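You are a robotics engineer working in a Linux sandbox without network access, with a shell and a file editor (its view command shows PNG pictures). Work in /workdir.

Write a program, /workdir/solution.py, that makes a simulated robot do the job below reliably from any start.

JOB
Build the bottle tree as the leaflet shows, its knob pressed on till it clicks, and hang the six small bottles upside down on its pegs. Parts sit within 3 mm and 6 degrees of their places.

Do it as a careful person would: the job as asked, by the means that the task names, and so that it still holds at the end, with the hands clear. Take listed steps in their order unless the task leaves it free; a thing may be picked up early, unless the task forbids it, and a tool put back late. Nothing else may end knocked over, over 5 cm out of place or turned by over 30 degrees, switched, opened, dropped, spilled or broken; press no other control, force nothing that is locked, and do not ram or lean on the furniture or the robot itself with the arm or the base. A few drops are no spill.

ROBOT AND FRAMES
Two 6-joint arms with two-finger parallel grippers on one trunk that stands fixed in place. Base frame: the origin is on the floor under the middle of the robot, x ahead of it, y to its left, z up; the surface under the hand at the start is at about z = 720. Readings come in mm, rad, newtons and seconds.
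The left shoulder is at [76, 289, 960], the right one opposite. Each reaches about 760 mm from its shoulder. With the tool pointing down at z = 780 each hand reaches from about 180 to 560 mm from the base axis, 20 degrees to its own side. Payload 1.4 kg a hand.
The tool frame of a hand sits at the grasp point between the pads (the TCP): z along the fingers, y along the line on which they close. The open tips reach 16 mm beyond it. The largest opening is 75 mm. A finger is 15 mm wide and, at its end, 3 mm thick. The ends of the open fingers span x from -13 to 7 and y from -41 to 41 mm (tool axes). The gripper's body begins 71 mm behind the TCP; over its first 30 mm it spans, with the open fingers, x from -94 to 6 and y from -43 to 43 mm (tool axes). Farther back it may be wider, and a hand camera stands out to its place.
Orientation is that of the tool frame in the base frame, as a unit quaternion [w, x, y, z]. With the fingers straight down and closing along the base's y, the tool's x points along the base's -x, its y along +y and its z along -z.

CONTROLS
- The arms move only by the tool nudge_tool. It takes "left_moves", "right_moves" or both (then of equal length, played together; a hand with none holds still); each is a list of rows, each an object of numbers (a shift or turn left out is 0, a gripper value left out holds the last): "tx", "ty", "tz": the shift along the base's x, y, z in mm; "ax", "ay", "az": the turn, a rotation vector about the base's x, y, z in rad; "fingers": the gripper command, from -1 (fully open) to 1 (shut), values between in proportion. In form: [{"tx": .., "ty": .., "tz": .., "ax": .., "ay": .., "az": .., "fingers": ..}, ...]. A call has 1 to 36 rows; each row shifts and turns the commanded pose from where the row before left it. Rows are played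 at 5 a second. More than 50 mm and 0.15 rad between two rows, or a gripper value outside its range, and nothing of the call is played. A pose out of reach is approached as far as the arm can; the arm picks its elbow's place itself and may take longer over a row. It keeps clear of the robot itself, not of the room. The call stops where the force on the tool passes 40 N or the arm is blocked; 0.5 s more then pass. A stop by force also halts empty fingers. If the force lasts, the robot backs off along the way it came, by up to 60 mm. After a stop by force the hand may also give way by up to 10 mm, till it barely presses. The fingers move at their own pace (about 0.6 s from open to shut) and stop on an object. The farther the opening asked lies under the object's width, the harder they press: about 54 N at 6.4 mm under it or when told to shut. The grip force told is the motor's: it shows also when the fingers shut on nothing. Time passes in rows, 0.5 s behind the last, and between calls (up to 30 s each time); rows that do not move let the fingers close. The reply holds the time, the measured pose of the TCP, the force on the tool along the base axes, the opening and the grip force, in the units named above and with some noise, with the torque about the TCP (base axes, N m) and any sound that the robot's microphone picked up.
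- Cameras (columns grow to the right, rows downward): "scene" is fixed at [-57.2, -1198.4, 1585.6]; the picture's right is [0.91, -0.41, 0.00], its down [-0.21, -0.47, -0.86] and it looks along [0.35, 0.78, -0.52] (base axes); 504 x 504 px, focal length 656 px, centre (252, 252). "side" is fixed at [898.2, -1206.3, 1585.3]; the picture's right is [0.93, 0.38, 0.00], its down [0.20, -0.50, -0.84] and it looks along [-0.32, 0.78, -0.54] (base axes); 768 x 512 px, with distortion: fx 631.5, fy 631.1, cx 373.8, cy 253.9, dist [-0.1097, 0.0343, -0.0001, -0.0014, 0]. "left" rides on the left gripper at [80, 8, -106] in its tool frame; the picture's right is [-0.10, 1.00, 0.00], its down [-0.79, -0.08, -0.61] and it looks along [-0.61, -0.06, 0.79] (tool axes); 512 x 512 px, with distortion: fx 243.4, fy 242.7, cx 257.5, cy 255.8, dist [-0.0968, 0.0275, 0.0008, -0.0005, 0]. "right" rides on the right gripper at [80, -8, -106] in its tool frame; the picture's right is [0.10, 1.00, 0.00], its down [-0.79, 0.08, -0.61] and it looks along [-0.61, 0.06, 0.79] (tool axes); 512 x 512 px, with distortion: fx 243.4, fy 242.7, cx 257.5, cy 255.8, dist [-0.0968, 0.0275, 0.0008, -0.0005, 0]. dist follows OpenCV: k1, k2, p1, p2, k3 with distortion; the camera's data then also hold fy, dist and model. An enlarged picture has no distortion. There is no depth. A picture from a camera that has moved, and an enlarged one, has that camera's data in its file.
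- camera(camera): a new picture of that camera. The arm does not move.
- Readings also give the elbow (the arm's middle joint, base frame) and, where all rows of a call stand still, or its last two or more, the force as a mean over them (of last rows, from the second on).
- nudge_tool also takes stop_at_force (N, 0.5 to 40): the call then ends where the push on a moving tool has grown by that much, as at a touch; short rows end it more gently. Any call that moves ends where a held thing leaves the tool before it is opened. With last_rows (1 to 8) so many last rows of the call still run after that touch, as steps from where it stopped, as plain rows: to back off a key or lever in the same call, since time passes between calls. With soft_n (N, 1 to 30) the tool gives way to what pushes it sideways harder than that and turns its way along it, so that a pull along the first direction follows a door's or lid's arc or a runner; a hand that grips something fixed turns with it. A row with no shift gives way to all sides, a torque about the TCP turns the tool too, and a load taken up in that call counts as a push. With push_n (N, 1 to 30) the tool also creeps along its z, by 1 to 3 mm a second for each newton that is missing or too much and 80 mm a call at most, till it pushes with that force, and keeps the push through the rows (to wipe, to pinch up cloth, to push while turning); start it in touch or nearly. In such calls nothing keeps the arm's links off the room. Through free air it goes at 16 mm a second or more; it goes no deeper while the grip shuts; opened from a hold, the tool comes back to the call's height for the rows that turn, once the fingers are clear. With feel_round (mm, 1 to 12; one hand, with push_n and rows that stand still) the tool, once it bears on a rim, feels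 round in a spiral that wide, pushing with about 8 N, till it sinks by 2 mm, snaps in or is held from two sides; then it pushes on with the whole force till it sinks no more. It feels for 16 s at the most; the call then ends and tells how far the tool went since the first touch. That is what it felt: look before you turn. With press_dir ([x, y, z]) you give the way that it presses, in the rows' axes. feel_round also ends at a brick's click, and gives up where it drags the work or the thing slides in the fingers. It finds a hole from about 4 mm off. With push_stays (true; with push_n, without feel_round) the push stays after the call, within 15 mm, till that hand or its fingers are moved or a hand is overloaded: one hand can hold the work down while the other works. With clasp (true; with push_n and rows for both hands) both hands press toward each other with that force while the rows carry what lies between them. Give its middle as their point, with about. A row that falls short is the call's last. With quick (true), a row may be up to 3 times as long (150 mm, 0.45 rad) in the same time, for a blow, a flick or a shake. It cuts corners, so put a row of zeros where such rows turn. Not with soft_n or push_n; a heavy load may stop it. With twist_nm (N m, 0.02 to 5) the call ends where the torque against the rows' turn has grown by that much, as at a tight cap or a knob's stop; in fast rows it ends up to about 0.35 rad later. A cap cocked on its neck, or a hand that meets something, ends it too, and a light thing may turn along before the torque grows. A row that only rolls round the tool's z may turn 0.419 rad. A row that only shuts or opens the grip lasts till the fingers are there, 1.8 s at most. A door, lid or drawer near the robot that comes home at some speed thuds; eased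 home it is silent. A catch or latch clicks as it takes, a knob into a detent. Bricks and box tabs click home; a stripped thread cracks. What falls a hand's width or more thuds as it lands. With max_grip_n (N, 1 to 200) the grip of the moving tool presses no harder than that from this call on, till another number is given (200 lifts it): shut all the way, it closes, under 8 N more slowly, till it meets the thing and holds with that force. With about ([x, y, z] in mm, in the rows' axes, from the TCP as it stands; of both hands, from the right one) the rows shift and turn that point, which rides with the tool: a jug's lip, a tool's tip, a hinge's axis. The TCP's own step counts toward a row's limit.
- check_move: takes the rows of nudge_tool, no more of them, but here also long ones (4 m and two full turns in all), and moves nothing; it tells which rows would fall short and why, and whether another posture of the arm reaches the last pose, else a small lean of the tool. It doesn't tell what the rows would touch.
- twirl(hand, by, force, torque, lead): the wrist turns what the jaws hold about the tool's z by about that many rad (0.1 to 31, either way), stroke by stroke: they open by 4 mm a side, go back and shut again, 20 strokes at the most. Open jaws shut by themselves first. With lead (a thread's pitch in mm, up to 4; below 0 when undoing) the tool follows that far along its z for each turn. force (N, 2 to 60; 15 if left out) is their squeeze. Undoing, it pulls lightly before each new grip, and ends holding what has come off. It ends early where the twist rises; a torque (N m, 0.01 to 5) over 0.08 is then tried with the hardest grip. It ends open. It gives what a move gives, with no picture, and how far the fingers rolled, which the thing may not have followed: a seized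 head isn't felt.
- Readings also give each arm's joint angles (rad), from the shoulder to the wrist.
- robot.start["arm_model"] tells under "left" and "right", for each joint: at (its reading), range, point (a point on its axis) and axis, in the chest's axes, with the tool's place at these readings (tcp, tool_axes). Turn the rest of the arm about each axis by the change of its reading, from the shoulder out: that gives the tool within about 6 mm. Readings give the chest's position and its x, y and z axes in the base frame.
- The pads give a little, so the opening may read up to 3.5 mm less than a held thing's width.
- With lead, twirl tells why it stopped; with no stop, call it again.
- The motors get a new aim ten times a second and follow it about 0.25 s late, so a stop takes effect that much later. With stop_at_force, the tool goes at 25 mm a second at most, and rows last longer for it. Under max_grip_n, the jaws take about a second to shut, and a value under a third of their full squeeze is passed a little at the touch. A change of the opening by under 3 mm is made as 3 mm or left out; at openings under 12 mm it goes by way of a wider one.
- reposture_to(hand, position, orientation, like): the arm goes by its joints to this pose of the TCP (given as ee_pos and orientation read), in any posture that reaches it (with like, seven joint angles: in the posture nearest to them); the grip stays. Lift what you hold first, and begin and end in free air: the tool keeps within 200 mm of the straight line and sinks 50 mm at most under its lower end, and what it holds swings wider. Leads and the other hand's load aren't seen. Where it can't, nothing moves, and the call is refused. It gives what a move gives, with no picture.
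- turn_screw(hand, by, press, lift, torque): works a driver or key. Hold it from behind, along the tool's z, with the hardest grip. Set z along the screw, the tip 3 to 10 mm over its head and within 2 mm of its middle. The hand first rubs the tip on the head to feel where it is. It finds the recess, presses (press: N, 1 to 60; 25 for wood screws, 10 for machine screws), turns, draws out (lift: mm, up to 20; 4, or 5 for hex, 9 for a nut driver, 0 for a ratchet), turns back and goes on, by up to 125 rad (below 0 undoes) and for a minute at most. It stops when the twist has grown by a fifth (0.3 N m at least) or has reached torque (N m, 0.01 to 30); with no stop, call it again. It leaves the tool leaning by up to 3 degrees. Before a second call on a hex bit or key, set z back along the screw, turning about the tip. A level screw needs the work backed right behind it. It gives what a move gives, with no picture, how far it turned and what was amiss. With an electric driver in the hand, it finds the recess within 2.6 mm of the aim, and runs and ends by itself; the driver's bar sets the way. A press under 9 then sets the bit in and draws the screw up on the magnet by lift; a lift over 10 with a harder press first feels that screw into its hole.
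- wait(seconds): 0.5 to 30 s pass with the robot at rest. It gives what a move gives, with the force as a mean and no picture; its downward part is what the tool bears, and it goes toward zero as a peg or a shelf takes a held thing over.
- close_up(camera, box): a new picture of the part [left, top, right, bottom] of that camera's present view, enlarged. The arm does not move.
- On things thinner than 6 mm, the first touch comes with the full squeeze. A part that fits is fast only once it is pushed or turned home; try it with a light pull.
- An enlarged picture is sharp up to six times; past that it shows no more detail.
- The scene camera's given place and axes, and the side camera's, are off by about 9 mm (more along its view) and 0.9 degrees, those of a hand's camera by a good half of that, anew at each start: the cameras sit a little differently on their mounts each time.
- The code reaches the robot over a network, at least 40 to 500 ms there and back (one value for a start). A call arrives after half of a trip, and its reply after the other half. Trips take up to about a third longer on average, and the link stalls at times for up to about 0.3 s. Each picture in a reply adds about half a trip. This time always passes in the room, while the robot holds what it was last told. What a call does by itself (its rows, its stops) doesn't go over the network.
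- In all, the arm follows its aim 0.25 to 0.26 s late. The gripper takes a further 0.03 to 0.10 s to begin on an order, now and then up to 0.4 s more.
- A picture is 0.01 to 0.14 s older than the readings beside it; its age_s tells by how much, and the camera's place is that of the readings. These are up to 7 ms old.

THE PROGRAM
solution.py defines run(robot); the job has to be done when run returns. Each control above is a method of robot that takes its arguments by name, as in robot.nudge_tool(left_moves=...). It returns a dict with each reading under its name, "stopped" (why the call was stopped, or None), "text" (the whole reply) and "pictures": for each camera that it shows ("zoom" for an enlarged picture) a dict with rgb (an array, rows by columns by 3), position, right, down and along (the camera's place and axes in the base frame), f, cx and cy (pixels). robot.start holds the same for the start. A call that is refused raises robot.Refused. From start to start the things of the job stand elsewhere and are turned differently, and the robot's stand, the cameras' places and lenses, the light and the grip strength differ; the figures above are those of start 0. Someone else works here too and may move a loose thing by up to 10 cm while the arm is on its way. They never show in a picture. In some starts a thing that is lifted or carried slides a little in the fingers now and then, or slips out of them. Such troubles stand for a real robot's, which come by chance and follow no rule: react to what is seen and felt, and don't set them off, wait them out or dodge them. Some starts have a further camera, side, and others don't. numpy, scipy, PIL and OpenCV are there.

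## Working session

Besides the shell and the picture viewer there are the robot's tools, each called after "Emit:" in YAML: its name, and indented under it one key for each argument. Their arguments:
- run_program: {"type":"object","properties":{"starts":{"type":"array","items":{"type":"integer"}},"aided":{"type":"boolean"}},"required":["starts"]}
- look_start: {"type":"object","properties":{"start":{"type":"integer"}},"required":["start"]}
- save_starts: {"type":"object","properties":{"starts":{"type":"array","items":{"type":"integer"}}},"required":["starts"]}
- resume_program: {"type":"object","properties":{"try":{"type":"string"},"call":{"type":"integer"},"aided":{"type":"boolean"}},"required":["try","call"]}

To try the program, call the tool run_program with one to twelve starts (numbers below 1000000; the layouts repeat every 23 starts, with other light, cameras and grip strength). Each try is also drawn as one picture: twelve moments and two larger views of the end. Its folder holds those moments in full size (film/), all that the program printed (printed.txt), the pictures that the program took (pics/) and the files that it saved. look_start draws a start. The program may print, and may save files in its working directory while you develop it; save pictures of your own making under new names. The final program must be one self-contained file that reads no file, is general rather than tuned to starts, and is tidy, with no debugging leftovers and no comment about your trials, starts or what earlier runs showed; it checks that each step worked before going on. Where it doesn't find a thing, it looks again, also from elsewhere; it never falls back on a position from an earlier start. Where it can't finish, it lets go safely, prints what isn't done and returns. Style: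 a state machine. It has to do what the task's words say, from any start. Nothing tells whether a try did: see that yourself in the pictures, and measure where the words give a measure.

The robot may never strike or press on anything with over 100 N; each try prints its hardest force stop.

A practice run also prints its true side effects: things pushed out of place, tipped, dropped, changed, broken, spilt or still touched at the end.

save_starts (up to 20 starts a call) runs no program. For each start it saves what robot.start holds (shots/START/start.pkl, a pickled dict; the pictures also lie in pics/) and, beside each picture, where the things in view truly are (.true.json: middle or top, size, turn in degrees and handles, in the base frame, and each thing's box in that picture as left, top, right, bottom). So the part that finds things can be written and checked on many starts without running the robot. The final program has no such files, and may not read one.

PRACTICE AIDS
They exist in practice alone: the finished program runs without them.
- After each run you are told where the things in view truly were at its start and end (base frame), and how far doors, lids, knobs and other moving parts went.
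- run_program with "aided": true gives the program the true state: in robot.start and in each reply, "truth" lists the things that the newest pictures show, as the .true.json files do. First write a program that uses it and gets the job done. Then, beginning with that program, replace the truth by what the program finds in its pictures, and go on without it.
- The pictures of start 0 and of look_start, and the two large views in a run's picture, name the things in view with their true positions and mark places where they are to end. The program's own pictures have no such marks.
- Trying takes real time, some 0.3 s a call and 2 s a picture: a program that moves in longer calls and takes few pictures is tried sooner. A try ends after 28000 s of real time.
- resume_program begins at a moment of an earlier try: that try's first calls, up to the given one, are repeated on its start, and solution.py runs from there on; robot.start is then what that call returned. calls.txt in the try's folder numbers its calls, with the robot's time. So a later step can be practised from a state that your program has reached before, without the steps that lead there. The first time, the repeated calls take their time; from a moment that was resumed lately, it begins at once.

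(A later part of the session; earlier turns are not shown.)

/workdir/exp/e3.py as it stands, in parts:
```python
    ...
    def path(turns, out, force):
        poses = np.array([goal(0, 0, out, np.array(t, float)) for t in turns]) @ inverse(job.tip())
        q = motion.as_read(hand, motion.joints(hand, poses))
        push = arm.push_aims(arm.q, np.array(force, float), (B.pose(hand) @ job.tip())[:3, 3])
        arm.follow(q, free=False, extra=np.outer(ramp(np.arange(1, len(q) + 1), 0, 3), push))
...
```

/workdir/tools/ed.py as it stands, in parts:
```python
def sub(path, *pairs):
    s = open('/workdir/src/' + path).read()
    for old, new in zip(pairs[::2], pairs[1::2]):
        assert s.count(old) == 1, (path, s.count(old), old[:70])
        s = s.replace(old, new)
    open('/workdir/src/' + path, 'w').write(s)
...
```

```bash
cd /workdir && cat src/8_job.py
```

```text
# ------------------------------------------------------------------------------------------ job

FIRST_LOOKOUTS = [(270, 190, 1060, -30, 78, 0), (330, 250, 1030, -45, 45, -30), (350, 350, 1050, 10, 68, 0)]
MORE_LOOKOUTS = [(430, 200, 1090, -10, 58, 0), (420, 450, 1050, 25, 60, 0), (300, 420, 1030, 45, 80, 0)]
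ENTRY_GAP, ENTRY_DEPTH = 7.0, 6.5
HOME, NEARLY_HOME, IN_LINE, BESIDE = 1.0, 2.2, 6.0, 11.0
PATIENCE, MOST_TURNS, MOST_GATHERED = 10, 8, 4


class Job:
    """The state machine. Each state is a method that returns the next one."""

    def __init__(self, robot):
        self.arms = Arms(robot)
        self.belief = self.arms.belief
        self.eyes = Eyes(robot, self.arms)
        self.foot, self.holder, self.tier = [self.new_body(shape) for shape in (FOOT, HOLDER, TIER)]
        self.bottles = [self.new_body(BOTTLE) for _ in range(6)]
        self.knob = self.new_body(KNOB)
        self.pegs = [self.new_body(PEG) for _ in HOLES]
        self.planner = Planner(self.belief, self.foot)
        self.motion = Motion(self.arms, self.planner)
        self.steps = {'the upper tier': [Seat(KINDS[TIER], self.foot, shift(z=COLUMN_TOP - 0.5) @ spin(2, 60 * DEG))],
                      'the knob': [Seat(KINDS[KNOB], self.tier, shift(z=TIER_TOP))]}
        for name, shape, depth in (('pegs', PEG, SOCKET_DEPTH), ('bottles', BOTTLE, 0)):
            for level, owner, sockets in (('lower', self.foot, FOOT_SOCKETS), ('upper', self.tier, TIER_SOCKETS)):
                self.steps[f'the {level} {name}'] = [Seat(KINDS[shape], owner, socket @ shift(z=-depth))
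                                                     for socket in sockets]
        self.sought = [self.foot, self.holder, self.tier, *self.bottles, self.knob]
        self.views, self.ways_out, self.setbacks = [], {}, []
        self.turns = self.gathered = 0
        self.pick = self.fitting = self.barred = None
        self.unchecked = False

    def new_body(self, shape):
        return self.belief.add(shape, HERE, np.eye(6))

    def run(self):
        state = self.begin
        while state:
            state = self.step(state)

    def step(self, state):
        try:
            return state()
        except Setback as setback:
            self.setbacks += [str(setback)] * setback.weight
            return self.recover if len(self.setbacks) < PATIENCE else self.give_up

    # What the states share.

    @property
    def part(self):
        return self.pick.part

    @property
    def seats(self):
        return [seat for step in self.steps.values() for seat in step]

    def lineage(self, body):
        return self.lineage(body.parent) + [body] if isinstance(body, Body) else []

    def doubt(self, *bodies):
        """These things, and what they stand on, have to be looked for."""
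        doubted = {*self.sought, *(link for body in bodies for link in self.lineage(body))}
        self.sought = [body for body in self.belief.bodies if body in doubted]

    def expect(self, hand, *bodies):
        """Makes sure that things are in their places: by a hand's camera, or else by all of them."""
        fits, views = self.eyes.look(hand, *bodies), []
        for body in bodies:
            if body not in fits or fits[body].quality < GOOD_FIT or fits[body].surprise > 25:
                views, trouble = views or self.eyes.all_round(), f'the {body.shape.name} is not where it was'
                if not self.is_there(body, views, lenient=self.setbacks.count(trouble) > 1):
                    self.doubt(body)
                    raise Setback(trouble)

    def is_there(self, body, views, lenient=False):
        """A part that no camera can see is taken to be there if what it sits on is."""
        seen = self.eyes.confirm(body, views, lenient)
        return self.is_there(body.parent, views) if seen is None and isinstance(body.parent, Body) else seen

    def take(self, pick):
        """Goes to a part and closes the fingers on it."""
        hand, part, motion, belief = pick.hand, pick.part, self.motion, self.belief

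        def tool_at(back):
            return belief.pose(part) @ pick.grasp @ shift(z=-np.asarray(back, float))

        def expect_within(distance):
            before = tool_at(0)
            self.expect(hand, part)
            if norm((tool_at(0) - before)[:3, 3]) > distance:
                raise Setback(f'the {part.shape.name} has moved')

        motion.travel(hand, motion.joints(hand, tool_at(BACK_OFF)), pick.hold.opening)
        expect_within(20)
        self.ways_out[hand] = tool_at(BACK_OFF), pick.hold.opening
        short = 17 * (pick.hold.tight or joints_for(hand, tool_at(0))[1] < 0.15)
        motion.sweep(hand, tool_at([55, 25, short]), CAREFUL)
        fits = self.eyes.look_closely(hand, part, part.shape.solids[0, 6] + 10, self.lineage(part))
        if part in fits and (fits[part].quality < FAIR_FIT or fits[part].surprise > 45):
            expect_within(6)
        motion.trim(hand, tool_at(short), HERE, np.array([0.5, 1, 0.5, 30, 15, 30]), 1.5)
        if short:
            motion.slide(hand, tool_at(0), SLOW, free=False)
        if norm((tool_at(0) - belief.pose(hand))[:3, 3]) > (12 if short else 9):
            raise Setback(f'the fingers do not get round the {part.shape.name}')
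        self.arms[hand].set_fingers(0)
        if abs(self.arms[hand].opening - pick.hold.width + 1) > 4:
            self.doubt(part)
            raise Setback(f'the fingers missed the {part.shape.name}')

    def seize(self, pick):
        """The part now moves with the hand, whose pads have centred the round stem that they hold."""
        belief, hand, part = self.belief, pick.hand, pick.part
        self.pick = pick
        belief.attach(part, hand)
        self.arms[hand].load = KINDS[part.shape].mass
        to_part = adjoint(inverse(part.local))
        belief.loosen(part, to_part @ spread(0.7, 2, 0.7, 0.04, 0.015, 0.04) @ to_part.T)
        stem = min(carry_solids(part.local, part.shape.solids),
                   key=lambda solid: abs(2 * solid[6] - pick.hold.width) + 0.2 * norm(solid[:3]))
        level = unit(stem[3:6] * (1, 0, 1))
        levelled = pose_of_step(np.r_[0, 0, 0, np.cross(stem[3:6], level)])
        T = shift(y=-carry(levelled, stem[:3])[1]) @ levelled @ part.local
        rows = np.array([[0, 1 / 0.4, 0, 0, 0, 0], [0, 0, 0, *np.cross(level, (0, 1, 0)) / 0.01]]) @ adjoint(T)
        belief.fuse(hand, part, T, rows.T @ rows)

    def leave(self, hand):
        """Takes a hand out of a narrow place by its way out, which may begin with opening."""
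        goal, opening = self.ways_out[hand]
        if opening:
            self.arms[hand].load = 0.0
            self.arms[hand].relax()
            self.arms[hand].set_fingers(opening)
        del self.ways_out[hand]
        self.motion.slide(hand, goal, CAREFUL, free=False)

    def let_go(self, hand, opening):
        self.ways_out[hand] = self.belief.pose(hand) @ shift(z=-BACK_OFF), opening
        self.leave(hand)

    def move_tree(self, angle, aside):
        """Turns and shifts the tree on the table, by its tier."""
        belief, motion = self.belief, self.motion
        pick, motions = self.planner.turning(self.tier, angle, aside)
        hand, planned = pick.hand, belief.pose(self.foot)[:3, 3]
        motion.park(OTHER[hand])
        self.take(pick)
        before, since = belief.pose(hand), shift(*belief.pose(self.foot)[:3, 3] - planned)
        try:
            motion.sweep(hand, shift(z=-2) @ since @ motions @ inverse(since) @ before, (18.0, 0.1), free=False)
            self.arms[hand].relax()
        finally:
            moved = belief.pose(hand) @ inverse(before)
            middle = carry(moved @ belief.pose(self.tier), TIER_TOP * UP)
            self.foot.local = shift(*middle[:2], TABLE) @ spin(2, yaw_of(self.foot.local) + yaw_of(moved))
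            belief.loosen(self.foot, table_doubt(FOOT, self.foot.local, 3, 0.06))
            self.ways_out[hand] = belief.pose(hand) @ shift(z=-BACK_OFF), pick.hold.opening
        self.leave(hand)
        self.expect(hand, self.foot)

    def seat_at(self, out):
        """Where the tip of the part belongs when it is so far out of its seat."""
        return self.belief.pose(self.fitting.seat.owner) @ self.fitting.frame @ shift(z=out)

    def tip(self):
        return self.part.local @ self.fitting.seat.kind.tip

    def tool_at(self, out):
        return self.seat_at(out) @ inverse(self.tip())

    def miss(self):
        """The step from the seat to the tip of the part."""
        return step_of_pose(inverse(self.seat_at(0)) @ self.belief.pose(self.part.parent) @ self.tip())

    def landmarks(self):
        return [body for body in self.belief.riders(self.foot) if not is_hung(body)]

    def target(self):
        """What the part goes onto: for a bottle that is a peg, else the owner of its seat."""
        if self.part.shape is not BOTTLE:
            return self.fitting.seat.owner
        return min(self.belief.things(PEG), key=lambda peg: norm((self.belief.pose(peg) - self.seat_at(-SOCKET_DEPTH))[:3, 3]))

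    def look_at_entry(self, all_round=False):
        hand = self.pick.hand
        points = carry(self.seat_at(self.fitting.seat.kind.depth), np.outer((-30, 45), UP))
        cameras = [OTHER[hand], *self.eyes.fixed] * all_round + [hand]
        views = [view for camera in cameras if (view := self.eyes.close_up(camera, points, 25))]
        self.eyes.settle(self.part, views)
        for view in views:
            self.eyes.observe(view, self.landmarks() + [self.part])
        return views

    def jostled(self, by=0.0):
        """The tree stands loose and its tier has play, so both give way to what is set on them."""
        self.belief.loosen(self.foot, table_doubt(FOOT, self.foot.local, 1.2 + 0.7 * by, 0.015 + by / 200))
        if self.tier.parent is self.foot:
            across, _, tilt, turn = KINDS[TIER].play
            middle = min(self.seats[0].frame @ KINDS[TIER].spins, key=lambda T: np.abs(T - self.tier.local).sum())
            self.belief.rattle(self.tier, middle, [across, across, 2 * across, tilt, tilt, turn])

    def watch(self, all_round=False):
        """The miss after the part has touched the tree; a wide one is looked at from all sides."""
        self.jostled(norm(self.miss()[:2]))
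        self.belief.loosen(self.part, grip_doubt(self.part, 0.3, 0.008))
        self.look_at_entry(all_round)
        if norm(self.miss()[:2]) > IN_LINE and not all_round:
            return self.watch(all_round=True)
        return self.miss()

    def is_on_seat(self, least):
        """Whether the part in the hand has gone so far onto its seat."""
        return (self.fitting and self.part.parent == self.fitting.hand and norm(self.miss()[:2]) < BESIDE
                and -10 < self.miss()[2] < self.fitting.seat.kind.depth - least)

    def would_stay(self):
        """Such a part is never pulled back, since that could take the tree along."""
        return self.fitting and self.is_on_seat(self.fitting.seat.kind.stays)

    def clicked(self):
        return self.pick and self.part is self.knob and 'snap' in self.arms.heard

    def undone(self):
        return [name for name, step in self.steps.items() if not all(seat.part for seat in step)]

    # The states that find things.

    def begin(self):
        """Gathers pictures from high over the table."""
        for lookout in FIRST_LOOKOUTS:
            for hand, arm in self.arms.items():
                if arm.aim_known:
                    self.views.append(self.eyes.picture(hand))
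                    arm.follow(paced(hand, [arm.q, stance(hand, *lookout)], BRISK))
                else:
                    arm.jump_to(stance(hand, *lookout))
        for view in self.views[:2]:
            self.eyes.match_fingers(view)
        return self.survey

    def survey(self):
        """Seeks what is missing, from one place after another."""
        eyes, views = self.eyes, self.views
        self.views = []
        for lookout in (None, *MORE_LOOKOUTS, *FIRST_LOOKOUTS):
            hands = [hand for hand in SIDE if lookout is None or self.go_to_lookout(hand, lookout)]
            views = [eyes.picture(camera) for camera in eyes.fixed] + [
                view for view in views if view.camera in SIDE] + [eyes.picture(hand) for hand in hands]
            self.sought = [body for body in self.sought if not self.locate(body, views)]
            if not self.sought:
                break
        for body in self.sought:
            self.lose(body)
        self.sought = []
        return self.choose

    def go_to_lookout(self, hand, lookout):
        q = stance(hand, *lookout)
        if self.belief.held(hand) or not self.planner.allows(hand, tool_pose(hand, q), OPEN, TRAVEL_MARGIN):
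            return False
        self.motion.travel(hand, q)
        return True

    def locate(self, body, views):
        if (body.known and self.is_there(body, views)) or body.parent in SIDE:
            body.misses = 0
            return True
        nests = [(self.holder, hole) for hole in HOLES if body.shape is PEG and self.holder.known]
        if not self.eyes.find(body, views, nests, may_lie=self.pick and body.shape in KINDS):
            return False
        self.unseat(body)
        if body is self.holder and not self.belief.things(PEG):
            for peg, hole in zip(self.pegs, HOLES):
                self.belief.put(peg, body, hole, NEST_DOUBT)
        return True

    def unseat(self, body):
        for seat in self.seats:
            if seat.part is body:
                seat.part = None

    def lose(self, body):
        self.unseat(body)
        body.known, body.parent = False, None

    # The states that do the work.

    def choose(self):
        """Decides what comes next, in the order of the leaflet."""
        belief, planner = self.belief, self.planner
        in_hand = self.pick and self.part.parent in SIDE
        if not in_hand:
            self.eyes.look(self.eyes.fixed[0])
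        self.doubt(*(body for body in belief.things() if body.misses > 1 and body.parent not in SIDE))
        if self.sought:
            return self.survey
        if self.unchecked and self.fitting.seat.part:
            return self.check
        self.unchecked = False
        if not self.undone():
            return self.inspect
        seats = [seat for seat in self.steps[self.undone()[0]] if not seat.part]
        shape, tree = seats[0].kind.shape, belief.riders(self.foot)
        parts = [body for body in belief.things(shape) if body not in tree]
        if in_hand and self.part not in parts:
            return self.put_down
        if not parts or not self.foot.known:
            self.doubt(*(body for body in belief.bodies if body.shape and not body.known))
            raise Setback(f'the {(shape if self.foot.known else FOOT).name} is not to be seen', weight=5)
        if in_hand:
            picks = [(0, replace(self.pick, grasp=inverse(self.part.local)))]
        elif shape is TIER and self.gathered < MOST_GATHERED and planner.outlying():
            return self.gather
        elif not (picks := planner.picks(planner.order(parts))):
            self.barred = parts[0]
            return self.make_room
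        may_turn = self.tier in tree and self.turns < MOST_TURNS
        self.pick, self.fitting = planner.route(picks, seats, np.arange(-180, 181, 15) * DEG if may_turn else np.zeros(1))
        if self.fitting and self.fitting.turn and (in_hand or not planner.touches_tray(self.part)):
            return self.turn
        if not in_hand:
            return self.fetch
        if not self.fitting:
            return self.put_down
        return self.approach if self.fitting.hand == self.pick.hand else self.hand_over

    def gather(self):
        """Before the tree grows in the way, brings in a bottle at the edge of reach, or one that bars it."""
        self.gathered += 1
        picks = self.planner.picks([[bottle] for bottle in self.planner.outlying()])
        if not picks:
            return self.choose
        self.pick = picks[0][1]
        return self.fetch

    def turn(self):
        """Turns the tree to bring a seat within reach, and draws a far tree nearer."""
        self.turns += 1
        if self.part.parent in SIDE:
            self.motion.park(self.part.parent)
        self.move_tree(self.fitting.turn, self.planner.leeway((-1, 0, 0), self.foot.local[0, 3] - HANDY_COLUMN))
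        return self.choose

    def make_room(self):
        """Moves the tree away from a part that has fallen where neither hand can take it."""
        away = self.planner.spot(self.foot) - self.planner.spot(self.barred)
        self.doubt(self.barred)
        if self.tier.parent is self.foot and norm(away) < 2 * TREE_RADIUS:
            self.move_tree((20 if norm(away) > TRAY else 60) * DEG, self.planner.leeway(unit(away), 45, self.barred))
        raise Setback(f'neither hand can take the {self.barred.shape.name}', weight=2)

    def fetch(self):
        hand = self.pick.hand
        self.motion.park(OTHER[hand])
        self.planner.failed.append((hand, self.part, self.pick.hold))
        self.take(self.pick)
        self.planner.failed.clear()
        self.seize(self.pick)
        self.ways_out[hand] = self.pick.hold.lifted(self.belief.pose(hand)), None
        self.leave(hand)
        return self.choose

    def hand_over(self):
        """A part changes hands if it cannot be set in as it was taken, as a bottle held by its neck."""
        return self.choose if self.pass_on([self.fitting.hold, *self.fitting.seat.kind.fitting]) else self.put_down

    def pass_on(self, holds):
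        """Gives the part to the other hand, in the first of the holds that there is room for."""
        giver, opening = self.pick.hand, self.pick.hold.opening
        for q, pick in filter(None, (self.planner.meeting(self.pick, hold) for hold in holds)):
            self.motion.park(pick.hand)
            self.motion.travel(giver, q)
            self.take(pick)
            self.seize(pick)
            del self.ways_out[pick.hand]
            self.let_go(giver, opening)
            return True
        return False

    def approach(self):
        """Brings the part before its seat, and looks at the two from all sides."""
        hand, kind, motion = self.pick.hand, self.fitting.seat.kind, self.motion
        motion.park(OTHER[hand])
        motion.travel(hand, motion.joints(hand, self.tool_at(kind.depth + STAND_OFF)))
        self.expect(hand, self.fitting.seat.owner, self.part)
        if norm(self.miss()[:2]) > 25:
            raise Setback(f'the tree or the {kind.shape.name} has moved')
        self.ways_out[hand] = self.tool_at(kind.depth + STAND_OFF), None
        motion.slide(hand, self.tool_at(kind.depth + 12), SLOW)
        fits = self.eyes.fits(self.target(), self.look_at_entry(all_round=True))
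        if fits and max(fit.quality for _, fit, _ in fits) < FAIR_FIT:
            self.belief.loosen(self.foot, table_doubt(FOOT, self.foot.local, 5, 0.2))
            self.doubt(self.target())
            raise Setback(f'the {self.target().shape.name} is not where it was')
        self.arms.heard = ''
        return self.enter

    def enter(self):
        """Aims the part and pecks at the seat till it finds its way in; a drift that repeats is allowed for."""
        hand, kind, motion = self.pick.hand, self.fitting.seat.kind, self.motion
        weights = np.array([1, 1, 0.3, 35, 35, 25 if kind.shape.period else 5])

        def move_tip(out, aside=(0, 0)):
            tool, goal = self.belief.pose(hand), self.seat_at(out) @ shift(*aside)
            motion.slide(hand, shift(*(goal - tool @ self.tip())[:3, 3]) @ tool, SLOW, free=False)

        drifts = [np.zeros(2)]
        for peck in range(5):
            for _ in range(2):
                motion.trim(hand, self.seat_at(kind.depth + ENTRY_GAP), self.tip(), weights, 0.9)
                self.look_at_entry()
                if norm(self.miss()[:2]) < 1.2:
                    break
            aside = -np.median(drifts, 0).clip(-IN_LINE, IN_LINE) * (peck > 1)
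            move_tip(kind.depth - ENTRY_DEPTH, aside)
            miss = self.watch()
            if miss[2] < kind.depth - 2.5 and norm(miss[:2]) < IN_LINE:
                return self.feed
            drifts.append(miss[:2] - aside)
            move_tip(kind.depth + 12)
            self.watch(all_round=True)
        raise Setback(f'the {kind.shape.name} does not go onto its seat')

    def feed(self):
        """Moves the part along its seat in growing strides, for as long as it goes freely."""
        goal, stride = self.fitting.seat.kind.depth - ENTRY_DEPTH, 5
        while goal > 0 and (miss := self.miss())[2] < goal + 1.8 and norm(miss[:2]) < 4:
            goal = max(miss[2] - stride, -1)
            self.motion.slide(self.pick.hand, self.tool_at(goal), SLOW if stride < 20 else CAREFUL, free=False)
            stride = min(2 * stride, 30)
        return self.press

    def press(self):
        """Presses the part home, harder each time that it does not give.

        Twisting eases a tight fit, and a force steeper than the seat keeps the tree from sliding.
        """
        hand, kind = self.pick.hand, self.fitting.seat.kind
        forces, out, gain = list(kind.forces), self.miss()[2], 0.0
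        while forces:
            rows = np.arange(1, 21 if out > NEARLY_HOME and kind.twist else 11)
            twists = spin(2, kind.twist * (out > HOME) * np.sin(rows * np.pi / 5))
            tips = self.seat_at((out - rows / len(rows) * np.clip(gain, 1, max(5, kind.depth / 5))).clip(-1))
            roomy = self.planner.allows(hand, tips @ twists @ inverse(self.tip()), self.pick.hold.width, LEAST_MARGIN)
            twists[~roomy] = HERE
            self.motion.press(hand, tips @ twists @ inverse(self.tip()), self.tip(),
                              -forces[0] * unit(tips[0, :3, 2] + 0.7 * UP))
            if self.clicked():
                return self.release
            miss = self.watch()
            out, gain = miss[2], out - miss[2]
            if norm(miss[:2]) > BESIDE:
                break
            if self.part is not self.knob and gain < 3 and out < (HOME if gain > 0.5 else NEARLY_HOME):
                return self.release
            if gain < 3:
                del forces[0]
        if self.would_stay():
            return self.release
        raise Setback(f'the {kind.shape.name} does not go home')

    def release(self):
        seat, part = self.fitting.seat, self.part
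        across, along, tilt, turn = seat.kind.play
        local = self.fitting.sitting(0 if part.shape is BOTTLE else max(self.miss()[2], 0))
        self.pick.grasp = inverse(part.local)
        self.jostled()
        to_part = adjoint(seat.kind.tip)
        self.belief.put(part, seat.owner, local, to_part @ spread(across, across, along, tilt, tilt, turn) @ to_part.T)
        seat.part, self.unchecked = part, True
        self.let_go(self.pick.hand, self.pick.hold.opening)
        return self.check

    def check(self):
        """Sees that the part sits home by itself."""
        hand, part = self.pick.hand, self.part
        self.expect(hand, part)
        if part is self.knob and not self.clicked():
            return self.regrip
        if part.shape in (TIER, PEG):
            for camera in (OTHER[hand], hand):
                self.eyes.look_closely(camera, part, 35, self.landmarks())
            if self.miss()[2] > NEARLY_HOME:
                return self.regrip
        self.setbacks, self.turns, self.unchecked = [], 0, False
        return self.choose

    def regrip(self):
        self.setbacks += [f'the {self.part.shape.name} stands proud of its seat'] * 2
        if len(self.setbacks) >= PATIENCE:
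            self.unseat(self.part)
            return self.give_up
        self.take(self.pick)
        self.unseat(self.part)
        self.seize(self.pick)
        self.ways_out[self.pick.hand] = self.tool_at(self.fitting.seat.kind.depth + STAND_OFF), None
        return self.press

    def put_down(self):
        """Leaves the part on the table, where either hand can take it anew."""
        self.setbacks.append(f'the {self.part.shape.name} cannot be brought to its place')
        self.set_down()
        self.expect(self.pick.hand, self.part)
        return self.choose if len(self.setbacks) < PATIENCE else self.give_up

    def set_down(self):
        part, motion, kind = self.part, self.motion, KINDS[self.part.shape]
        if self.pick.hold in kind.fitting and self.pick.hold not in kind.resting:
            self.pass_on(kind.resting)
        spots = (self.planner.free_spot(self.pick, rest) for rest in (*kind.rests, *shift(z=12) @ part.shape.falls))
        hand, place = self.pick.hand, next((spot for spot in spots if spot is not None), None)
        if place is None:
            raise Setback(f'there is no room to put the {part.shape.name} down')
        motion.park(OTHER[hand])
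        motion.travel(hand, motion.joints(hand, shift(z=LIFT) @ place @ inverse(part.local)))
        self.eyes.look(hand, part)
        self.ways_out[hand] = self.belief.pose(hand), None
        motion.slide(hand, shift(z=-2) @ place @ inverse(part.local), SLOW, free=False)
        self.belief.put(part, None, place, table_doubt(part.shape, place, 4, 0.05))
        self.let_go(hand, self.pick.hold.opening)

    # The states that end a setback, or the job.

    def recover(self):
        """Sees what the hands still hold, and gets them into the open."""
        for arm in self.arms.values():
            if not arm.aim_known:
                arm.jump_to(arm.q)
        if self.pick and self.part.parent in SIDE:
            slipped = self.arms[self.pick.hand].opening < 0.45 * self.pick.hold.width
            if self.is_on_seat(0) and (slipped or self.clicked()):
                return self.release
            if self.would_stay():
                return self.press
            if slipped:
                self.arms[self.pick.hand].load = 0.0
                self.lose(self.part)
                self.doubt(self.part, *(body for body in self.belief.things() if body.parent is None))
        for hand in list(self.ways_out):
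            self.leave(hand)
        return self.choose

    def inspect(self):
        """A last look from all sides, with the hands clear."""
        for hand in SIDE:
            self.motion.park(hand)
        views, parts = self.eyes.all_round(), (self.foot, self.tier, self.knob, *self.bottles)
        self.doubt(*(part for part in parts if not self.is_there(part, views, lenient=bool(self.setbacks))))
        if self.sought:
            raise Setback('a part is no longer on the tree', weight=3)
        print('The bottle tree is built and the six bottles hang on it.')

    def give_up(self):
        """Lets go where nothing can fall, and tells what is missing."""
        print(f'Not done: {", ".join(self.undone()) or "the last check"}; {self.setbacks[-1]}.')
        for _ in range(3):
            try:
                if self.recover() in (self.release, self.press):
                    self.release()
                if self.pick and self.part.parent in SIDE:
                    self.set_down()
                for hand in SIDE:
                    self.motion.park(hand)
                return
            except Setback as setback:
                print(f'While letting go: {setback}.')


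def run(robot):
    Job(robot).run()
```

```bash
cd /workdir && sed -n 1,60p src/1_geometry.py; cat src/3_belief.py
```

```text
"""Builds the bottle tree as its leaflet shows and hangs the six bottles on its pegs.

The arms and cameras are not where they are read to be, so one Kalman filter holds their errors
together with the poses of all things, and every picture is matched against models of the parts.
A state machine works through the leaflet on top of that. Lengths are in mm, angles in rad.
"""
from dataclasses import dataclass, replace
from functools import lru_cache

import cv2
import numpy as np
from scipy.linalg import block_diag
from scipy.sparse.csgraph import dijkstra
from scipy.spatial import ConvexHull
from scipy.spatial.transform import Rotation

# ------------------------------------------------------------------------------------- geometry

TABLE = 720.0
UP = np.array([0.0, 0.0, 1.0])
DEG = np.pi / 180


def norm(v):
    return np.linalg.norm(v, axis=-1)


def unit(v):
    v = np.asarray(v, float)
    return v / np.maximum(norm(v), 1e-12)[..., None]


def wrap(angle, period=2 * np.pi):
    return (angle + period / 2) % period - period / 2


def ramp(value, low, high):
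    return np.clip((value - low) / (high - low), 0, 1)


def pose(axes=np.eye(3), place=(0, 0, 0)):
    """4 x 4 poses; like most of this section it takes whole arrays of them."""
    axes, place = np.asarray(axes, float), np.asarray(place, float)
    T = np.zeros(np.broadcast_shapes(axes.shape[:-2], place.shape[:-1]) + (4, 4))
    T[..., :3, :3], T[..., :3, 3], T[..., 3, 3] = axes, place, 1
    return T


def shift(x=0.0, y=0.0, z=0.0):
    return pose(place=np.stack(np.broadcast_arrays(x, y, z), -1))


def spin(axis, angle):
    """Turn about axis 0, 1 or 2."""
    angle = np.asarray(angle, float)
    T = np.zeros(angle.shape + (4, 4))
    i, j = (axis + 1) % 3, (axis + 2) % 3
    T[..., axis, axis] = T[..., 3, 3] = 1
    T[..., i, i] = T[..., j, j] = np.cos(angle)
    T[..., j, i], T[..., i, j] = np.sin(angle), -np.sin(angle)
# --------------------------------------------------------------------------------------- belief

@dataclass(frozen=True)
class Posture:
    """An arm as read: joint angles, the way each joint last went, opening in mm and load in kg."""
    q: np.ndarray
    sense: np.ndarray
    opening: float
    load: float = 0.0


@dataclass(eq=False)
class Body:
    """A thing or a camera. Its pose is local to its parent: the room (None), a hand or a body."""
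    shape: Shape
    local: np.ndarray
    parent: object
    slot: slice
    known: bool = False
    misses: int = 0


JOINT_OFFSET = [0.04] * 6
JOINT_SAG = [1e-5, 0.003, 0.003, 0.005, 0.004, 0.004]
JOINT_LASH = [0.002, 0.0007, 0.0007, 0.0007, 0.0015, 0.0015]
JOINT_SLACK = np.array([0.0015, 0.0015, 0.0015, 0.002, 0.0025, 0.0025])


class Belief:
    """Kalman filter over the errors of the joints and the poses of all bodies.

    A joint's error is an offset, a sag under its torque, a backlash and a slack that is
    forgotten as the arm moves on. A body's error is a small step in its own frame.
    """

    def __init__(self, postures):
        self.cov = np.zeros((0, 0))
        self.bodies = []
        self.errors = {hand: np.zeros(24) for hand in SIDE}
        self.slots = {hand: self.grow(spread(JOINT_OFFSET, JOINT_SAG, JOINT_LASH, JOINT_SLACK))
                      for hand in SIDE}
        self.postures = dict(postures)
        self.terms, self.joints, self.tools = {}, {}, {}
        self.visit(postures)

    def grow(self, cov):
        first = len(self.cov)
        self.cov = block_diag(self.cov, cov) if first else cov
        return slice(first, len(self.cov))

    def add(self, shape, local, cov, parent=None):
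        self.bodies.append(Body(shape, local, parent, self.grow(cov)))
        return self.bodies[-1]

    def things(self, *shapes):
        return [body for body in self.bodies if body.known and (not shapes or body.shape in shapes)]

    @staticmethod
    def error_terms(hand, posture):
        torques = gravity_torques(hand, posture.q, posture.load)
        return np.hstack([np.eye(6), np.diag(torques), np.diag(posture.sense), np.eye(6)])

    def visit(self, postures):
        """The arms now stand like this."""
        for hand, posture in postures.items():
            moved, end = np.abs(posture.q - self.postures[hand].q), self.slots[hand].stop
            kept = np.exp(-moved / 0.3 - moved.max())
            self.errors[hand][-6:] *= kept
            self.forget(slice(end - 6, end), kept, JOINT_SLACK)
            self.terms[hand] = self.error_terms(hand, posture)
        self.postures = dict(postures)
        self.correct(np.zeros(len(self.cov)))

    def forget(self, slot, kept, sigmas):
        self.cov[slot] *= kept[:, None]
        self.cov[:, slot] *= kept
        self.cov[slot, slot] += np.diag(1 - kept ** 2) * spread(sigmas)

    def correct(self, change):
        for hand in SIDE:
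            self.errors[hand] += change[self.slots[hand]]
            self.joints[hand] = self.postures[hand].q + self.terms[hand] @ self.errors[hand]
            self.tools[hand] = tool_pose(hand, self.joints[hand])
        if self.bodies and change.any():
            steps = pose_of_step(np.array([change[body.slot] for body in self.bodies]))
            for body, step in zip(self.bodies, steps):
                body.local = body.local @ step

    def pose(self, node):
        if isinstance(node, Body):
            return self.pose(node.parent) @ node.local
        return self.tools[node] if node else HERE

    def motion(self, node):
        """How the errors move a node, as small steps in the base frame."""
        if isinstance(node, Body):
            motion = self.motion(node.parent)
            motion[:, node.slot] = adjoint(self.pose(node))
            return motion
        motion = np.zeros((6, len(self.cov)))
        if node:
            motion[:, self.slots[node]] = joint_steps(node, self.joints[node]) @ self.terms[node]
        return motion

    def relation(self, frame, node):
        """The pose of a node in the frame of another, and how the errors change it."""
        T = self.pose(node)
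        return inverse(self.pose(frame)) @ T, adjoint(inverse(T)) @ (self.motion(node) - self.motion(frame))

    def doubt(self, frame, node):
        effect = self.relation(frame, node)[1]
        return effect @ self.cov @ effect.T

    def fuse(self, frame, node, T, information, pull=np.zeros(6)):
        """Takes in a measure of node in frame, whose cost is a parabola in the step from T."""
        total = np.zeros(len(self.cov))
        for _ in range(3):
            now, effect = self.relation(frame, node)
            shared = self.cov @ effect.T
            gain = shared @ np.linalg.inv(np.eye(6) + information @ effect @ shared)
            change = gain @ (pull - information @ (step_of_pose(inverse(T) @ now) - effect @ total))
            self.correct(change - total)
            total = change
        self.cov -= gain @ information @ shared.T
        self.cov = (self.cov + self.cov.T) / 2

    def loosen(self, body, cov):
        self.cov[body.slot, body.slot] += cov

    def rattle(self, body, middle, sigmas):
        """A body with play around a middle pose has been touched."""
        kept = np.full(6, 0.85)
        body.local = middle @ pose_of_step(kept * step_of_pose(inverse(middle) @ body.local))
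        self.forget(body.slot, kept, sigmas)

    def attach(self, body, parent):
        """The body stays where it is and moves with a new parent from now on."""
        body.local, effect = self.relation(parent, body)
        body.parent = parent
        self.cov[body.slot] = effect @ self.cov
        self.cov[:, body.slot] = self.cov @ effect.T

    def put(self, body, parent, local, cov):
        """Forgets where the body was."""
        body.parent, body.local, body.known, body.misses = parent, local, True, 0
        self.cov[body.slot] = 0
        self.cov[:, body.slot] = 0
        self.loosen(body, cov)

    def rides_on(self, body, node):
        return body is node or body.parent == node or (isinstance(body.parent, Body)
                                                       and self.rides_on(body.parent, node))

    def riders(self, node):
        return [body for body in self.things() if self.rides_on(body, node)]

    def held(self, hand):
        return next((body for body in self.things() if body.parent == hand), None)
```

```bash
cd /workdir && export OMP_NUM_THREADS=1 OPENBLAS_NUM_THREADS=1 && python - <<'E'
import sys; sys.path.insert(0,'tools')
from ed import *
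sub('1_geometry.py', "UP = np.array([0.0, 0.0, 1.0])\n", "UP, LEVEL = np.array([0.0, 0.0, 1.0]), np.array([1.0, 1.0, 0.0])\n")
E
cat dev/t_far.py; cat dev/t_smoke.py; cat dev/replay.py; time python dev/t_smoke.py 2>&1 | tail -20
```

```text
from replay import *
quiet()
for n in (15,33,81,max(snaps('024_start197'))):
    J,_=job_at('024_start197',n,go=False);B,P=J.belief,J.planner
    b=max(J.bottles,key=lambda b:B.pose(b)[0,3]);print(n,B.pose(b)[:3,3],B.errors['right'][:6]*1000)
    k=KINDS[BOTTLE]
    for name,holds in (('st',k.standing),('x',[Hold(grasp_at(h,l,a),26,52) for h,l,a in ((145,-95,8),(145,-105,8),(145,-112,8),(132,-112,8),(120,-105,8))])):
      for hold in holds:
        grasps=(B.pose(b)@k.spins@hold.grasp)[:,None]
        poses=np.concatenate([grasps@shift(z=-BACK_OFF*np.array([1,.5,.2,0])),hold.lifted(grasps)],1)
        q,room=joints_for('right',poses);s=room.min(1).argmax()
        s=np.argmin(np.abs(q[:,3,4])+10*(np.abs(q[:,3,0])>1)+np.abs(q[:,3,5])+np.abs(q[:,3,3])/5)
        print('  ',name,'room',(room[s]*100).round(),q[s,3],P.clearance('right',q[s],hand_balls(52),P.solids(b),P.resting_balls('left'),900))
# runs each state once from old snapshots, on recorded replies, to catch typos
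from replay import *
import traceback
quiet()
class Loose(Replay):
    def __getattr__(s,name):
        def call(**kw):
            s.k=getattr(s,'__dict__').get('k',0)+1
            if s.k>40: raise Done
            ok=lambda m:m in s.R and m and s.R[m]['call'][0]==name and s.R[m]['call'][1].get('camera')==kw.get('camera')
            m=min((m for m in s.R if ok(m)),key=lambda m:abs(m-s.n-1))
            if name=='reposture_to': m=max(m for m in s.R if m<=s.n and 'left_ee_pos' in s.R[m])
            if 0<m-s.n<6: s.n=m
            r=s.R[m]
            return {**r,'pictures':{k:pic(s.R,m) for k in r['pictures']}}
        return call
seen={}
for l in open('/workdir/runs/021_start142/log.txt'):
    if l.startswith('=='):
        st,n=l.split()[1],int(l.split('@')[1].split()[0]);seen.setdefault(st,[]).append(n)
seen.pop('begin')
for st,ns in seen.items():
    for n in {ns[0],ns[len(ns)//3],ns[-1]}:
        r=Loose('021_start142',n);J=load_job(f'/workdir/runs/021_start142/snap/{n:03d}.pkl',r)
        if J.pick: k=KINDS[J.part.shape];J.pick.hold=min(k.standing+k.fitting,key=lambda h:np.abs(h.grasp-J.pick.hold.grasp).sum())
        s=getattr(J,J.debug_state);o=[]
        try:
            while s and len(o)<4 and st not in o: o.append(s.__name__);s=J.step(s)
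        except Done: pass
        except Exception: traceback.print_exc()
        print(n,o,s and s.__name__,J.setbacks[-1:])
import load
exec(compile(open('/workdir/src/debug.py').read(),'/workdir/src/debug.py','exec'),load.__dict__)
load.OVERLAYS=False
from load import *
_LOG,_G=load._LOG,load._G
_LOG[0]=sys.stdout
def quiet(on=True): _LOG[0]=open(os.devnull,'w') if on else sys.stdout
class Done(Exception): pass
def replies(run):
    R=pickle.load(open(f'/workdir/runs/{run}/replies.pkl','rb'))
    files=[f for f in sorted(glob.glob(f'/workdir/runs/{run}/pics/*.png'),key=lambda f:int(os.path.basename(f).split('_')[0])) if not os.path.basename(f).startswith('000')]
    ns=[n for n in sorted(R) if n and isinstance(R[n],dict) and R[n]['pictures']]
    for n,f in zip(ns[::-1],files[::-1]): R[n]['file']=f
    return R
def raw(R,n): return cv2.imread(R[n]['file'])
def pic(R,n):
    (k,p),=R[n]['pictures'].items();return {**p,'rgb':raw(R,n)[...,::-1].copy()}
class Replay:
    class Refused(Exception): pass
    def __init__(s,run,n=0,until=10**6): s.R=replies(run);s.n=n;s.start=s.R[0];s.until=until;s.truth=None
    def __getattr__(s,name):
        def call(**kw):
            if s.n>=s.until or s.n+1 not in s.R: raise Done
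            s.n+=1;r=s.R[s.n]
            if isinstance(r,tuple): raise s.Refused(r[1])
            if r['call'][0]!=name: print('diverged at',s.n,name,r['call'][0]);raise Done
            if r['pictures']: r={**r,'pictures':{k:pic(s.R,s.n) for k in r['pictures']}};s.truth=r.get('truth')
            return r
        return call
def snaps(run): return sorted(int(os.path.basename(f)[:-4]) for f in glob.glob(f'/workdir/runs/{run}/snap/*.pkl'))
def job_at(run,n,go=True):
    """the job right before call n+1"""
    k=max(s for s in snaps(run) if s<=n);r=Replay(run,k,n);J=load_job(f'/workdir/runs/{run}/snap/{k:03d}.pkl',r)
    st=getattr(J,J.debug_state)
    try:
        while st and go and k<n: st=J.step(st) if hasattr(J,'step') else st()
    except Done: pass
    return J,r
735 ['enter'] feed []
206 ['enter'] feed []
63 ['enter'] recover ['the right arm did not get where it was sent']
212 ['feed'] press []
741 ['feed'] press []
71 ['feed'] press ['the left arm stopped: drop']
746 ['press'] release []
212 ['feed', 'press'] release []
71 ['feed', 'press'] release ['the left arm stopped: drop']
74 ['release'] check ['the left arm stopped: drop']
749 ['release'] check []
215 ['release'] check []
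752 ['check'] choose []
218 ['check'] choose []
77 ['check'] choose []
300 ['turn'] choose []
613 ['turn'] choose []
335 ['turn'] choose ['the left arm stopped: drop']
The bottle tree is built and the six bottles hang on it.
754 ['inspect'] None []
real	0m32.480s
user	0m32.539s
sys	0m0.371s
```

```bash
cd /workdir && cat src/5_eyes.py
```

```text
HAND_CAMERA_DOUBT = spread(2.5, 2.5, 6.5, 0.007, 0.007, 0.005)
FIXED_CAMERA_DOUBT = spread(5, 5, 12, 0.012, 0.012, 0.01)
NEST_DOUBT = spread(0.3, 0.3, 0.3, 0.005, 0.005, 0.001)
GOOD_FIT, FAIR_FIT, POOR_FIT, NO_FIT = 0.7, 0.55, 0.45, 0.3
NO_TRIAL = (0, None, [])
LOW, WORK_MIDDLE, WORK_HALF = 45.0, (490, 0, TABLE), (190, 520, 1)
HIDEOUTS = {(TIER, FOOT): [*(spin(2, np.arange(7) * 52 * DEG)[:, :3, 0] * 80 + TRAY_FLOOR * UP), COLUMN_TOP * UP],
            (KNOB, TIER): [TIER_TOP * UP], (KNOB, HOLDER): [(-33, 0, 38), (33, 0, 38)],
            (PEG, HOLDER): [(-33, 0, 38), (33, 0, 38)]}


def table_doubt(shape, T, across, yaw):
    """Doubt about a thing that rests on the table at T, in its own frame."""
    upright = T[2, 2] > 0.99
    give = (0.2, 0.001) if upright else (2.0, 0.06)
    to_body = adjoint(pose(T[:3, :3].T, shape.middle * (0, 0, 1)))
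    turn = yaw if shape.period or not upright else 0.001
    return to_body @ spread(across, across, give[0], give[1], give[1], turn) @ to_body.T


def grip_doubt(part, slide, turn):
    """Doubt about a part between the pads, in its own frame: it can slide and turn in their plane."""
    to_part = adjoint(inverse(part.local))
    return to_part @ spread(slide, slide / 12, slide, turn / 12, turn, turn / 12) @ to_part.T


def is_hung(body):
    """Hung bottles show through one another, so they make poor landmarks."""
    return body.shape is BOTTLE and isinstance(body.parent, Body)


def has_colour(shape, share):
    """Thin pegs blur into what is behind them, and the white knob looks grey in a shadow."""
    return share > {PEG: -1, KNOB: 0.15}.get(shape, 0.4)


class Eyes:
    """Takes pictures and keeps the belief in line with them."""

    def __init__(self, robot, arms):
        self.robot, self.arms, self.belief = robot, arms, arms.belief
        self.cameras, self.mounts, self.wide = {}, {}, {}
        for name, picture in robot.start['pictures'].items():
            if name in SIDE:
                self.mounts[name] = inverse(read_pose(name, robot.start)) @ picture_pose(picture)
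                self.cameras[name] = self.belief.add(None, self.mounts[name], HAND_CAMERA_DOUBT, name)
            else:
                self.cameras[name] = self.belief.add(None, picture_pose(picture), FIXED_CAMERA_DOUBT)
            self.wide[name] = View(name, picture, arms.postures())
        self.fixed = [name for name in self.cameras if name not in SIDE]

    def view_of(self, name, picture):
        postures = self.arms.postures()
        if name in SIDE:
            q = joints_for(name, picture_pose(picture) @ inverse(self.mounts[name]))[0]
            postures[name] = replace(postures[name], q=q)
        return View(name, picture, postures, self.wide[name].grey)

    def picture(self, name):
        return self.view_of(name, self.robot.camera(camera=name)['pictures'][name])

    def close_up(self, name, points, margin):
        """An enlarged picture of the points and so many mm around them; None if they are not in view."""
        wide = self.wide[name]
        seen = carry(inverse(self.belief.pose(self.cameras[name])), np.atleast_2d(points))
        seen = seen[wide.shows(seen)]
        if not len(seen):
            return None
        pixels = wide.pixels(seen)
        half = np.ptp(pixels, axis=0).max() / 2 + margin * wide.focal[0] / norm(seen).min()
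        half = np.clip(half, wide.size[1] / 12, wide.size[1] / 2 - 2)
        middle = np.clip((pixels.min(0) + pixels.max(0)) / 2, half + 1, wide.size - half - 1)
        box = [int(edge) for edge in np.r_[middle - half, middle + half]]
        return self.view_of(name, self.robot.close_up(camera=name, box=box)['pictures']['zoom'])

    def blockers(self, view, without=None):
        belief = self.belief
        found = [(body.shape, belief.pose(body)) for body in belief.things() if body is not without]
        for hand, tool in belief.tools.items():
            half = view.postures[hand].opening / 2
            found += [(FINGERS[side], tool @ shift(y=side * half)) for side in (-1, 1)] + [(PALM, tool)]
            camera = PALM_BALLS[PALM_BALLS[:, 0] > (200 if hand == view.camera else 0)]
            found.append((Balls(arm_balls(hand, belief.joints[hand], camera)), HERE))
        back = inverse(belief.pose(self.cameras[view.camera]))
        return [(shape, back @ T) for shape, T in found]

    def sight(self, view, body):
        """The view, where it should show a thing, and what may hide that."""
        self.belief.visit(view.postures)
        return view, self.belief.relation(self.cameras[view.camera], body)[0], self.blockers(view, body)

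    def match_body(self, view, body, extra=0):
        _, T, blockers = self.sight(view, body)
        return match(view, body.shape, T, self.belief.doubt(self.cameras[view.camera], body) + extra, blockers)

    def take_in(self, view, body, fit):
        self.belief.fuse(self.cameras[view.camera], body, fit.T, fit.information, fit.pull)

    def match_fingers(self, view):
        """The open fingers in a hand's own picture tell how its camera sits."""
        camera = self.cameras[view.camera]
        fit = match(view, OPEN_FINGERS, inverse(camera.local), self.belief.doubt(camera, view.camera), [])
        if fit and fit.quality > GOOD_FIT:
            self.belief.fuse(camera, view.camera, fit.T, fit.information, fit.pull)

    def wander(self, body):
        """How a thing may have moved a little without the robot's knowing."""
        if body.parent is None:
            return table_doubt(body.shape, body.local, 9, 0.08)
        return grip_doubt(body, 6, 0.1) if body.parent in SIDE else spread(0.5, 0.5, 8, 0.015, 0.015, 0.015)

    def observe(self, view, bodies, restless=()):
        """Corrects the belief by a picture; tells for each body that is in view whether it was there.

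        A restless body that does not fit where it is believed to be is sought around that place.
        """
        result = {}
        for body in bodies if view else ():
            fit = self.match_body(view, body)
            if fit is None:
                continue
            if body in restless and (fit.quality < 0.85 or fit.surprise > 16):
                moved = self.match_body(view, body, self.wander(body))
                if moved and moved.quality > POOR_FIT + 0.15 and (
                        moved.quality - fit.quality + 0.006 * (fit.surprise - moved.surprise) > 0.12):
                    self.belief.loosen(body, self.wander(body))
                    fit = moved
            if fit.quality > POOR_FIT and fit.surprise < 45:
                self.take_in(view, body, fit)
                body.misses = 0
            elif fit.weight > 25 and (fit.quality < NO_FIT or body.shape is not PEG):
                body.misses += 1
            result[body] = fit
        self.arms.report()
        return result

    def look(self, camera, *bodies):
        """A whole picture, in which the loose things and these may have moved."""
        things = [body for body in self.belief.things() if body in bodies or not is_hung(body)]
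        restless = [body for body in things if body.parent is None or (body in bodies and body.parent not in SIDE)]
        return self.observe(self.picture(camera), things, restless)

    def look_closely(self, camera, body, margin, bodies):
        ends = carry(self.belief.pose(body), [(0, 0, 0), 2 * body.shape.middle * UP])
        return self.observe(self.close_up(camera, ends, margin), bodies)

    def all_round(self):
        return [self.picture(camera) for camera in self.cameras]

    def unexplained(self, view, colour):
        """The view's pose, and a mask of its pixels that show neither the robot nor a known thing.

        What is low and of another colour does not count, since a part can lie on it.
        """
        self.belief.visit(view.postures)
        T, blockers = self.belief.pose(self.cameras[view.camera]), self.blockers(view)
        columns, rows = view.size // 4
        rays = view.rays((np.mgrid[:rows, :columns].reshape(2, -1).T[:, ::-1] + 0.5) * view.size / (columns, rows) - 0.5)
        low = rays * (TABLE + LOW - T[2, 3]) / np.minimum(rays @ T[2, :3], -0.01)[:, None]
        free = ~(hidden(low, blockers) | hidden(5000 * rays, coloured(blockers, colour))).reshape(rows, columns)
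        free = cv2.resize(free.astype(np.float32), tuple(int(side) for side in view.size))
        return view, T, cv2.erode(free, np.ones((3, 3)))

    def is_free(self, shape, T, but, share):
        """Whether the known things leave room there for that share of the shape's thickness."""
        others = [carry_solids(self.belief.pose(body), body.shape.solids)
                  for body in self.belief.things() if body is not but]
        middles, halves = shape.solids[:, :3], shape.solids[:, 3:6] * shape.solids[:, 8:]
        core = carry(T, np.vstack([middles - 0.7 * halves, middles, middles + 0.7 * halves]))
        return not others or distances(core, np.vstack(others)).min() > share * shape.solids[:, 6].min()

    def best_yaw(self, shape, fits):
        """The turn about z that explains the fitted views best."""
        yaws = np.arange(-shape.period / 2, shape.period / 2, 5 * DEG)
        scores = np.zeros(len(yaws))
        for view, fit, blockers in fits:
            outlines = [Outline(view, shape, fit.T @ spin(2, yaw), blockers) for yaw in yaws]
            scores += [line.count and line.scores(np.zeros((1, 6)), 1)[0] * fit.weight for line in outlines]
        return yaws[scores.argmax()]

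    def fits(self, body, views):
        return [(view, fit, self.blockers(view, body)) for view in views if (fit := self.match_body(view, body))]

    @staticmethod
    def agreement(fits):
        """Quality and colour of the fits in several views, taken together."""
        weights = np.array([min(fit.weight, 60) for _, fit, _ in fits] + [8])
        return weights @ ([(fit.quality, fit.colour) for _, fit, _ in fits] + [(0, 0)]) / weights.sum()

    def settle(self, body, views, boldness=1):
        """If two or more views agree that a thing is a little way off, believes it to be there."""
        before, doubt = body.local, self.wander(body)
        quality = self.agreement(fits := self.fits(body, views))[0]
        if len(fits) > 1 and min(fit.quality - fit.surprise / 200 for _, fit, _ in fits) < 0.8:
            self.shuffle(body, views, doubt * boldness ** 2)
            fits = self.fits(body, views)
            if self.agreement(fits)[0] > quality + 0.05 and sum(fit.quality > FAIR_FIT for _, fit, _ in fits) > 1:
                self.belief.loosen(body, doubt / 16)
            else:
                body.local = before
        self.arms.report()

    def shuffle(self, body, views, doubt):
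        """Moves a thing, within the doubt, to where it fits all the views best."""
        sights = [self.sight(view, body) for view in views]
        body.local = body.local @ pose_of_step(search_widely(body.shape, doubt, sights))

    def confirm(self, body, views, lenient):
        """Whether the views show a thing about where it is believed to be; None if they cannot see there."""
        for boldness in (1, 3) if body.parent in SIDE else (1,):
            self.settle(body, views, boldness)
        quality, colour = self.agreement(fits := self.fits(body, views))
        if body.shape is BOTTLE and body.parent:
            seen = any(fit.quality > (FAIR_FIT if lenient else GOOD_FIT) and fit.colour > 0.2 for _, fit, _ in fits)
        else:
            faint = lenient or (body.shape is PEG and body.parent)
            seen = quality > (NO_FIT if faint else POOR_FIT) and has_colour(body.shape, colour + 0.1)
        for view in views if seen and not is_hung(body) else ():
            self.observe(view, [body])
        self.arms.report()
        return seen if fits else None

    def find(self, body, views, nests, may_lie):
        """Seeks a thing in what the views show besides the known things.

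        nests: places for it in other things; may_lie: whether it can have fallen.
        """
        belief = self.belief
        riders = [rider for rider in belief.riders(body) if rider is not body]
        before = body.parent, body.local, body.known
        for absent in (body, *riders):
            absent.known = False
        best = NO_TRIAL
        for trial in self.trials(body, views, nests, may_lie):
            best = max(best, trial, key=lambda option: option[0])
            if best[0] > GOOD_FIT - 0.05:
                break
        found = best[0] > FAIR_FIT
        if found:
            belief.put(body, *best[1])
            for view in best[2]:
                self.observe(view, [body])
        else:
            belief.put(body, *before[:2], NEST_DOUBT)
            body.known = before[2]
        for rider in riders:
            rider.known = True
        if riders and found:
            self.settle_turn(body, riders, views)
        self.arms.report()
        return found

    def trials(self, body, views, nests, may_lie):
        """Tries the nests, then where the thing may stand, then in close-ups where it may lie."""
        shape = body.shape
        evidence = [self.unexplained(view, shape.colour) for view in views]
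        for parent, local in nests:
            yield self.try_place(body, parent, local, NEST_DOUBT, views)
        for _, T in scan(evidence, shape, HERE)[:8]:
            T = shift(z=self.floor_at(T[:3, 3])) @ T
            yield self.try_place(body, None, T, table_doubt(shape, T, 12 if shape is FOOT else 5, 0.1), views)
        if may_lie:
            for hand in SIDE:
                self.look(hand)
            for spot in self.spots(shape, evidence):
                yield self.try_spot(body, spot)

    def floor_at(self, point):
        return TRAY_FLOOR * any(norm((foot.local[:3, 3] - point)[:2]) < TRAY for foot in self.belief.things(FOOT))

    def spots(self, shape, evidence):
        """Where a fallen part may be: where its colour shows, where it would not show, or on top of things."""
        peaks = [(score, np.r_[carry(T, shape.middle * UP)[:2], TABLE])
                 for rest in shape.falls for score, T in scan(evidence, shape, rest)]
        spots = []
        for _, spot in sorted(peaks, key=lambda peak: -peak[0] * (1 + (np.abs(peak[1] - WORK_MIDDLE) < WORK_HALF).all())):
            if len(spots) < 5 and all(norm(spot - other) > TUMBLE_REACH for other in spots):
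                spots.append(spot)
        for thing in self.belief.things():
            spots += [carry(self.belief.pose(thing), place) for place in HIDEOUTS.get((shape, thing.shape), ())]
        return spots

    def try_spot(self, body, spot):
        shape, belief = body.shape, self.belief
        self.arms.report()
        views = [view for camera in self.cameras if (view := self.close_up(camera, spot + 20 * UP, shape.radius + 50))]
        poses = tumble(shape, spot, [(view, belief.pose(self.cameras[view.camera])) for view in views])
        to_middle = adjoint(shift(z=shape.middle[2]))
        doubt = to_middle @ spread(4, 4, 4, 0.16, 0.16, 0.16 if shape.period else 0.001) @ to_middle.T
        trials = [NO_TRIAL]
        for T in [T for T in poses[:80] if self.is_free(shape, T, None, 0)][:8]:
            belief.put(body, None, T, doubt)
            self.shuffle(body, views, doubt)
            trials.append(self.try_place(body, None, body.local, doubt / 6, views))
        return max(trials, key=lambda trial: trial[0])

    def try_place(self, body, parent, local, doubt, views):
        """How well a thing fits about there, the place at which it does, and the views, best first."""
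        shape, upright = body.shape, local[2, 2] > 0.99
        body.known = False
        if not self.is_free(shape, self.belief.pose(parent) @ local, parent, 0.7 if upright else 0.3):
            return NO_TRIAL
        self.belief.put(body, parent, local, doubt)
        fits = sorted(self.fits(body, views), key=lambda entry: -entry[1].quality * min(entry[1].weight, 60))
        quality, colour = self.agreement(fits)
        body.known = False
        if quality > FAIR_FIT and shape in (FOOT, TIER) and upright:
            local = local @ spin(2, self.best_yaw(shape, fits))
        if not upright:
            witnesses = sum(fit.quality > FAIR_FIT and fit.weight > 25 for _, fit, _ in fits)
            quality = quality * (witnesses > 1) - 0.1 * (shape is PEG) - sum(fit.surprise for _, fit, _ in fits) / 2000
        return quality * has_colour(shape, colour), (parent, local, doubt), [view for view, _, _ in fits]

    def settle_turn(self, body, riders, views):
        """Of the turns in which a thing looks the same, takes the one that fits what it carries."""
        start, scores = body.local, {}
        for turn in np.arange(0, 2 * np.pi - 0.01, body.shape.period):
            body.local = start @ spin(2, turn)
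            scores[turn] = sum(self.agreement(self.fits(rider, views))[0] for rider in riders)
        T = start @ spin(2, max(scores, key=scores.get))
        self.belief.put(body, None, T, table_doubt(body.shape, T, 3, 0.03))
        for view in views:
            self.observe(view, [body])
```

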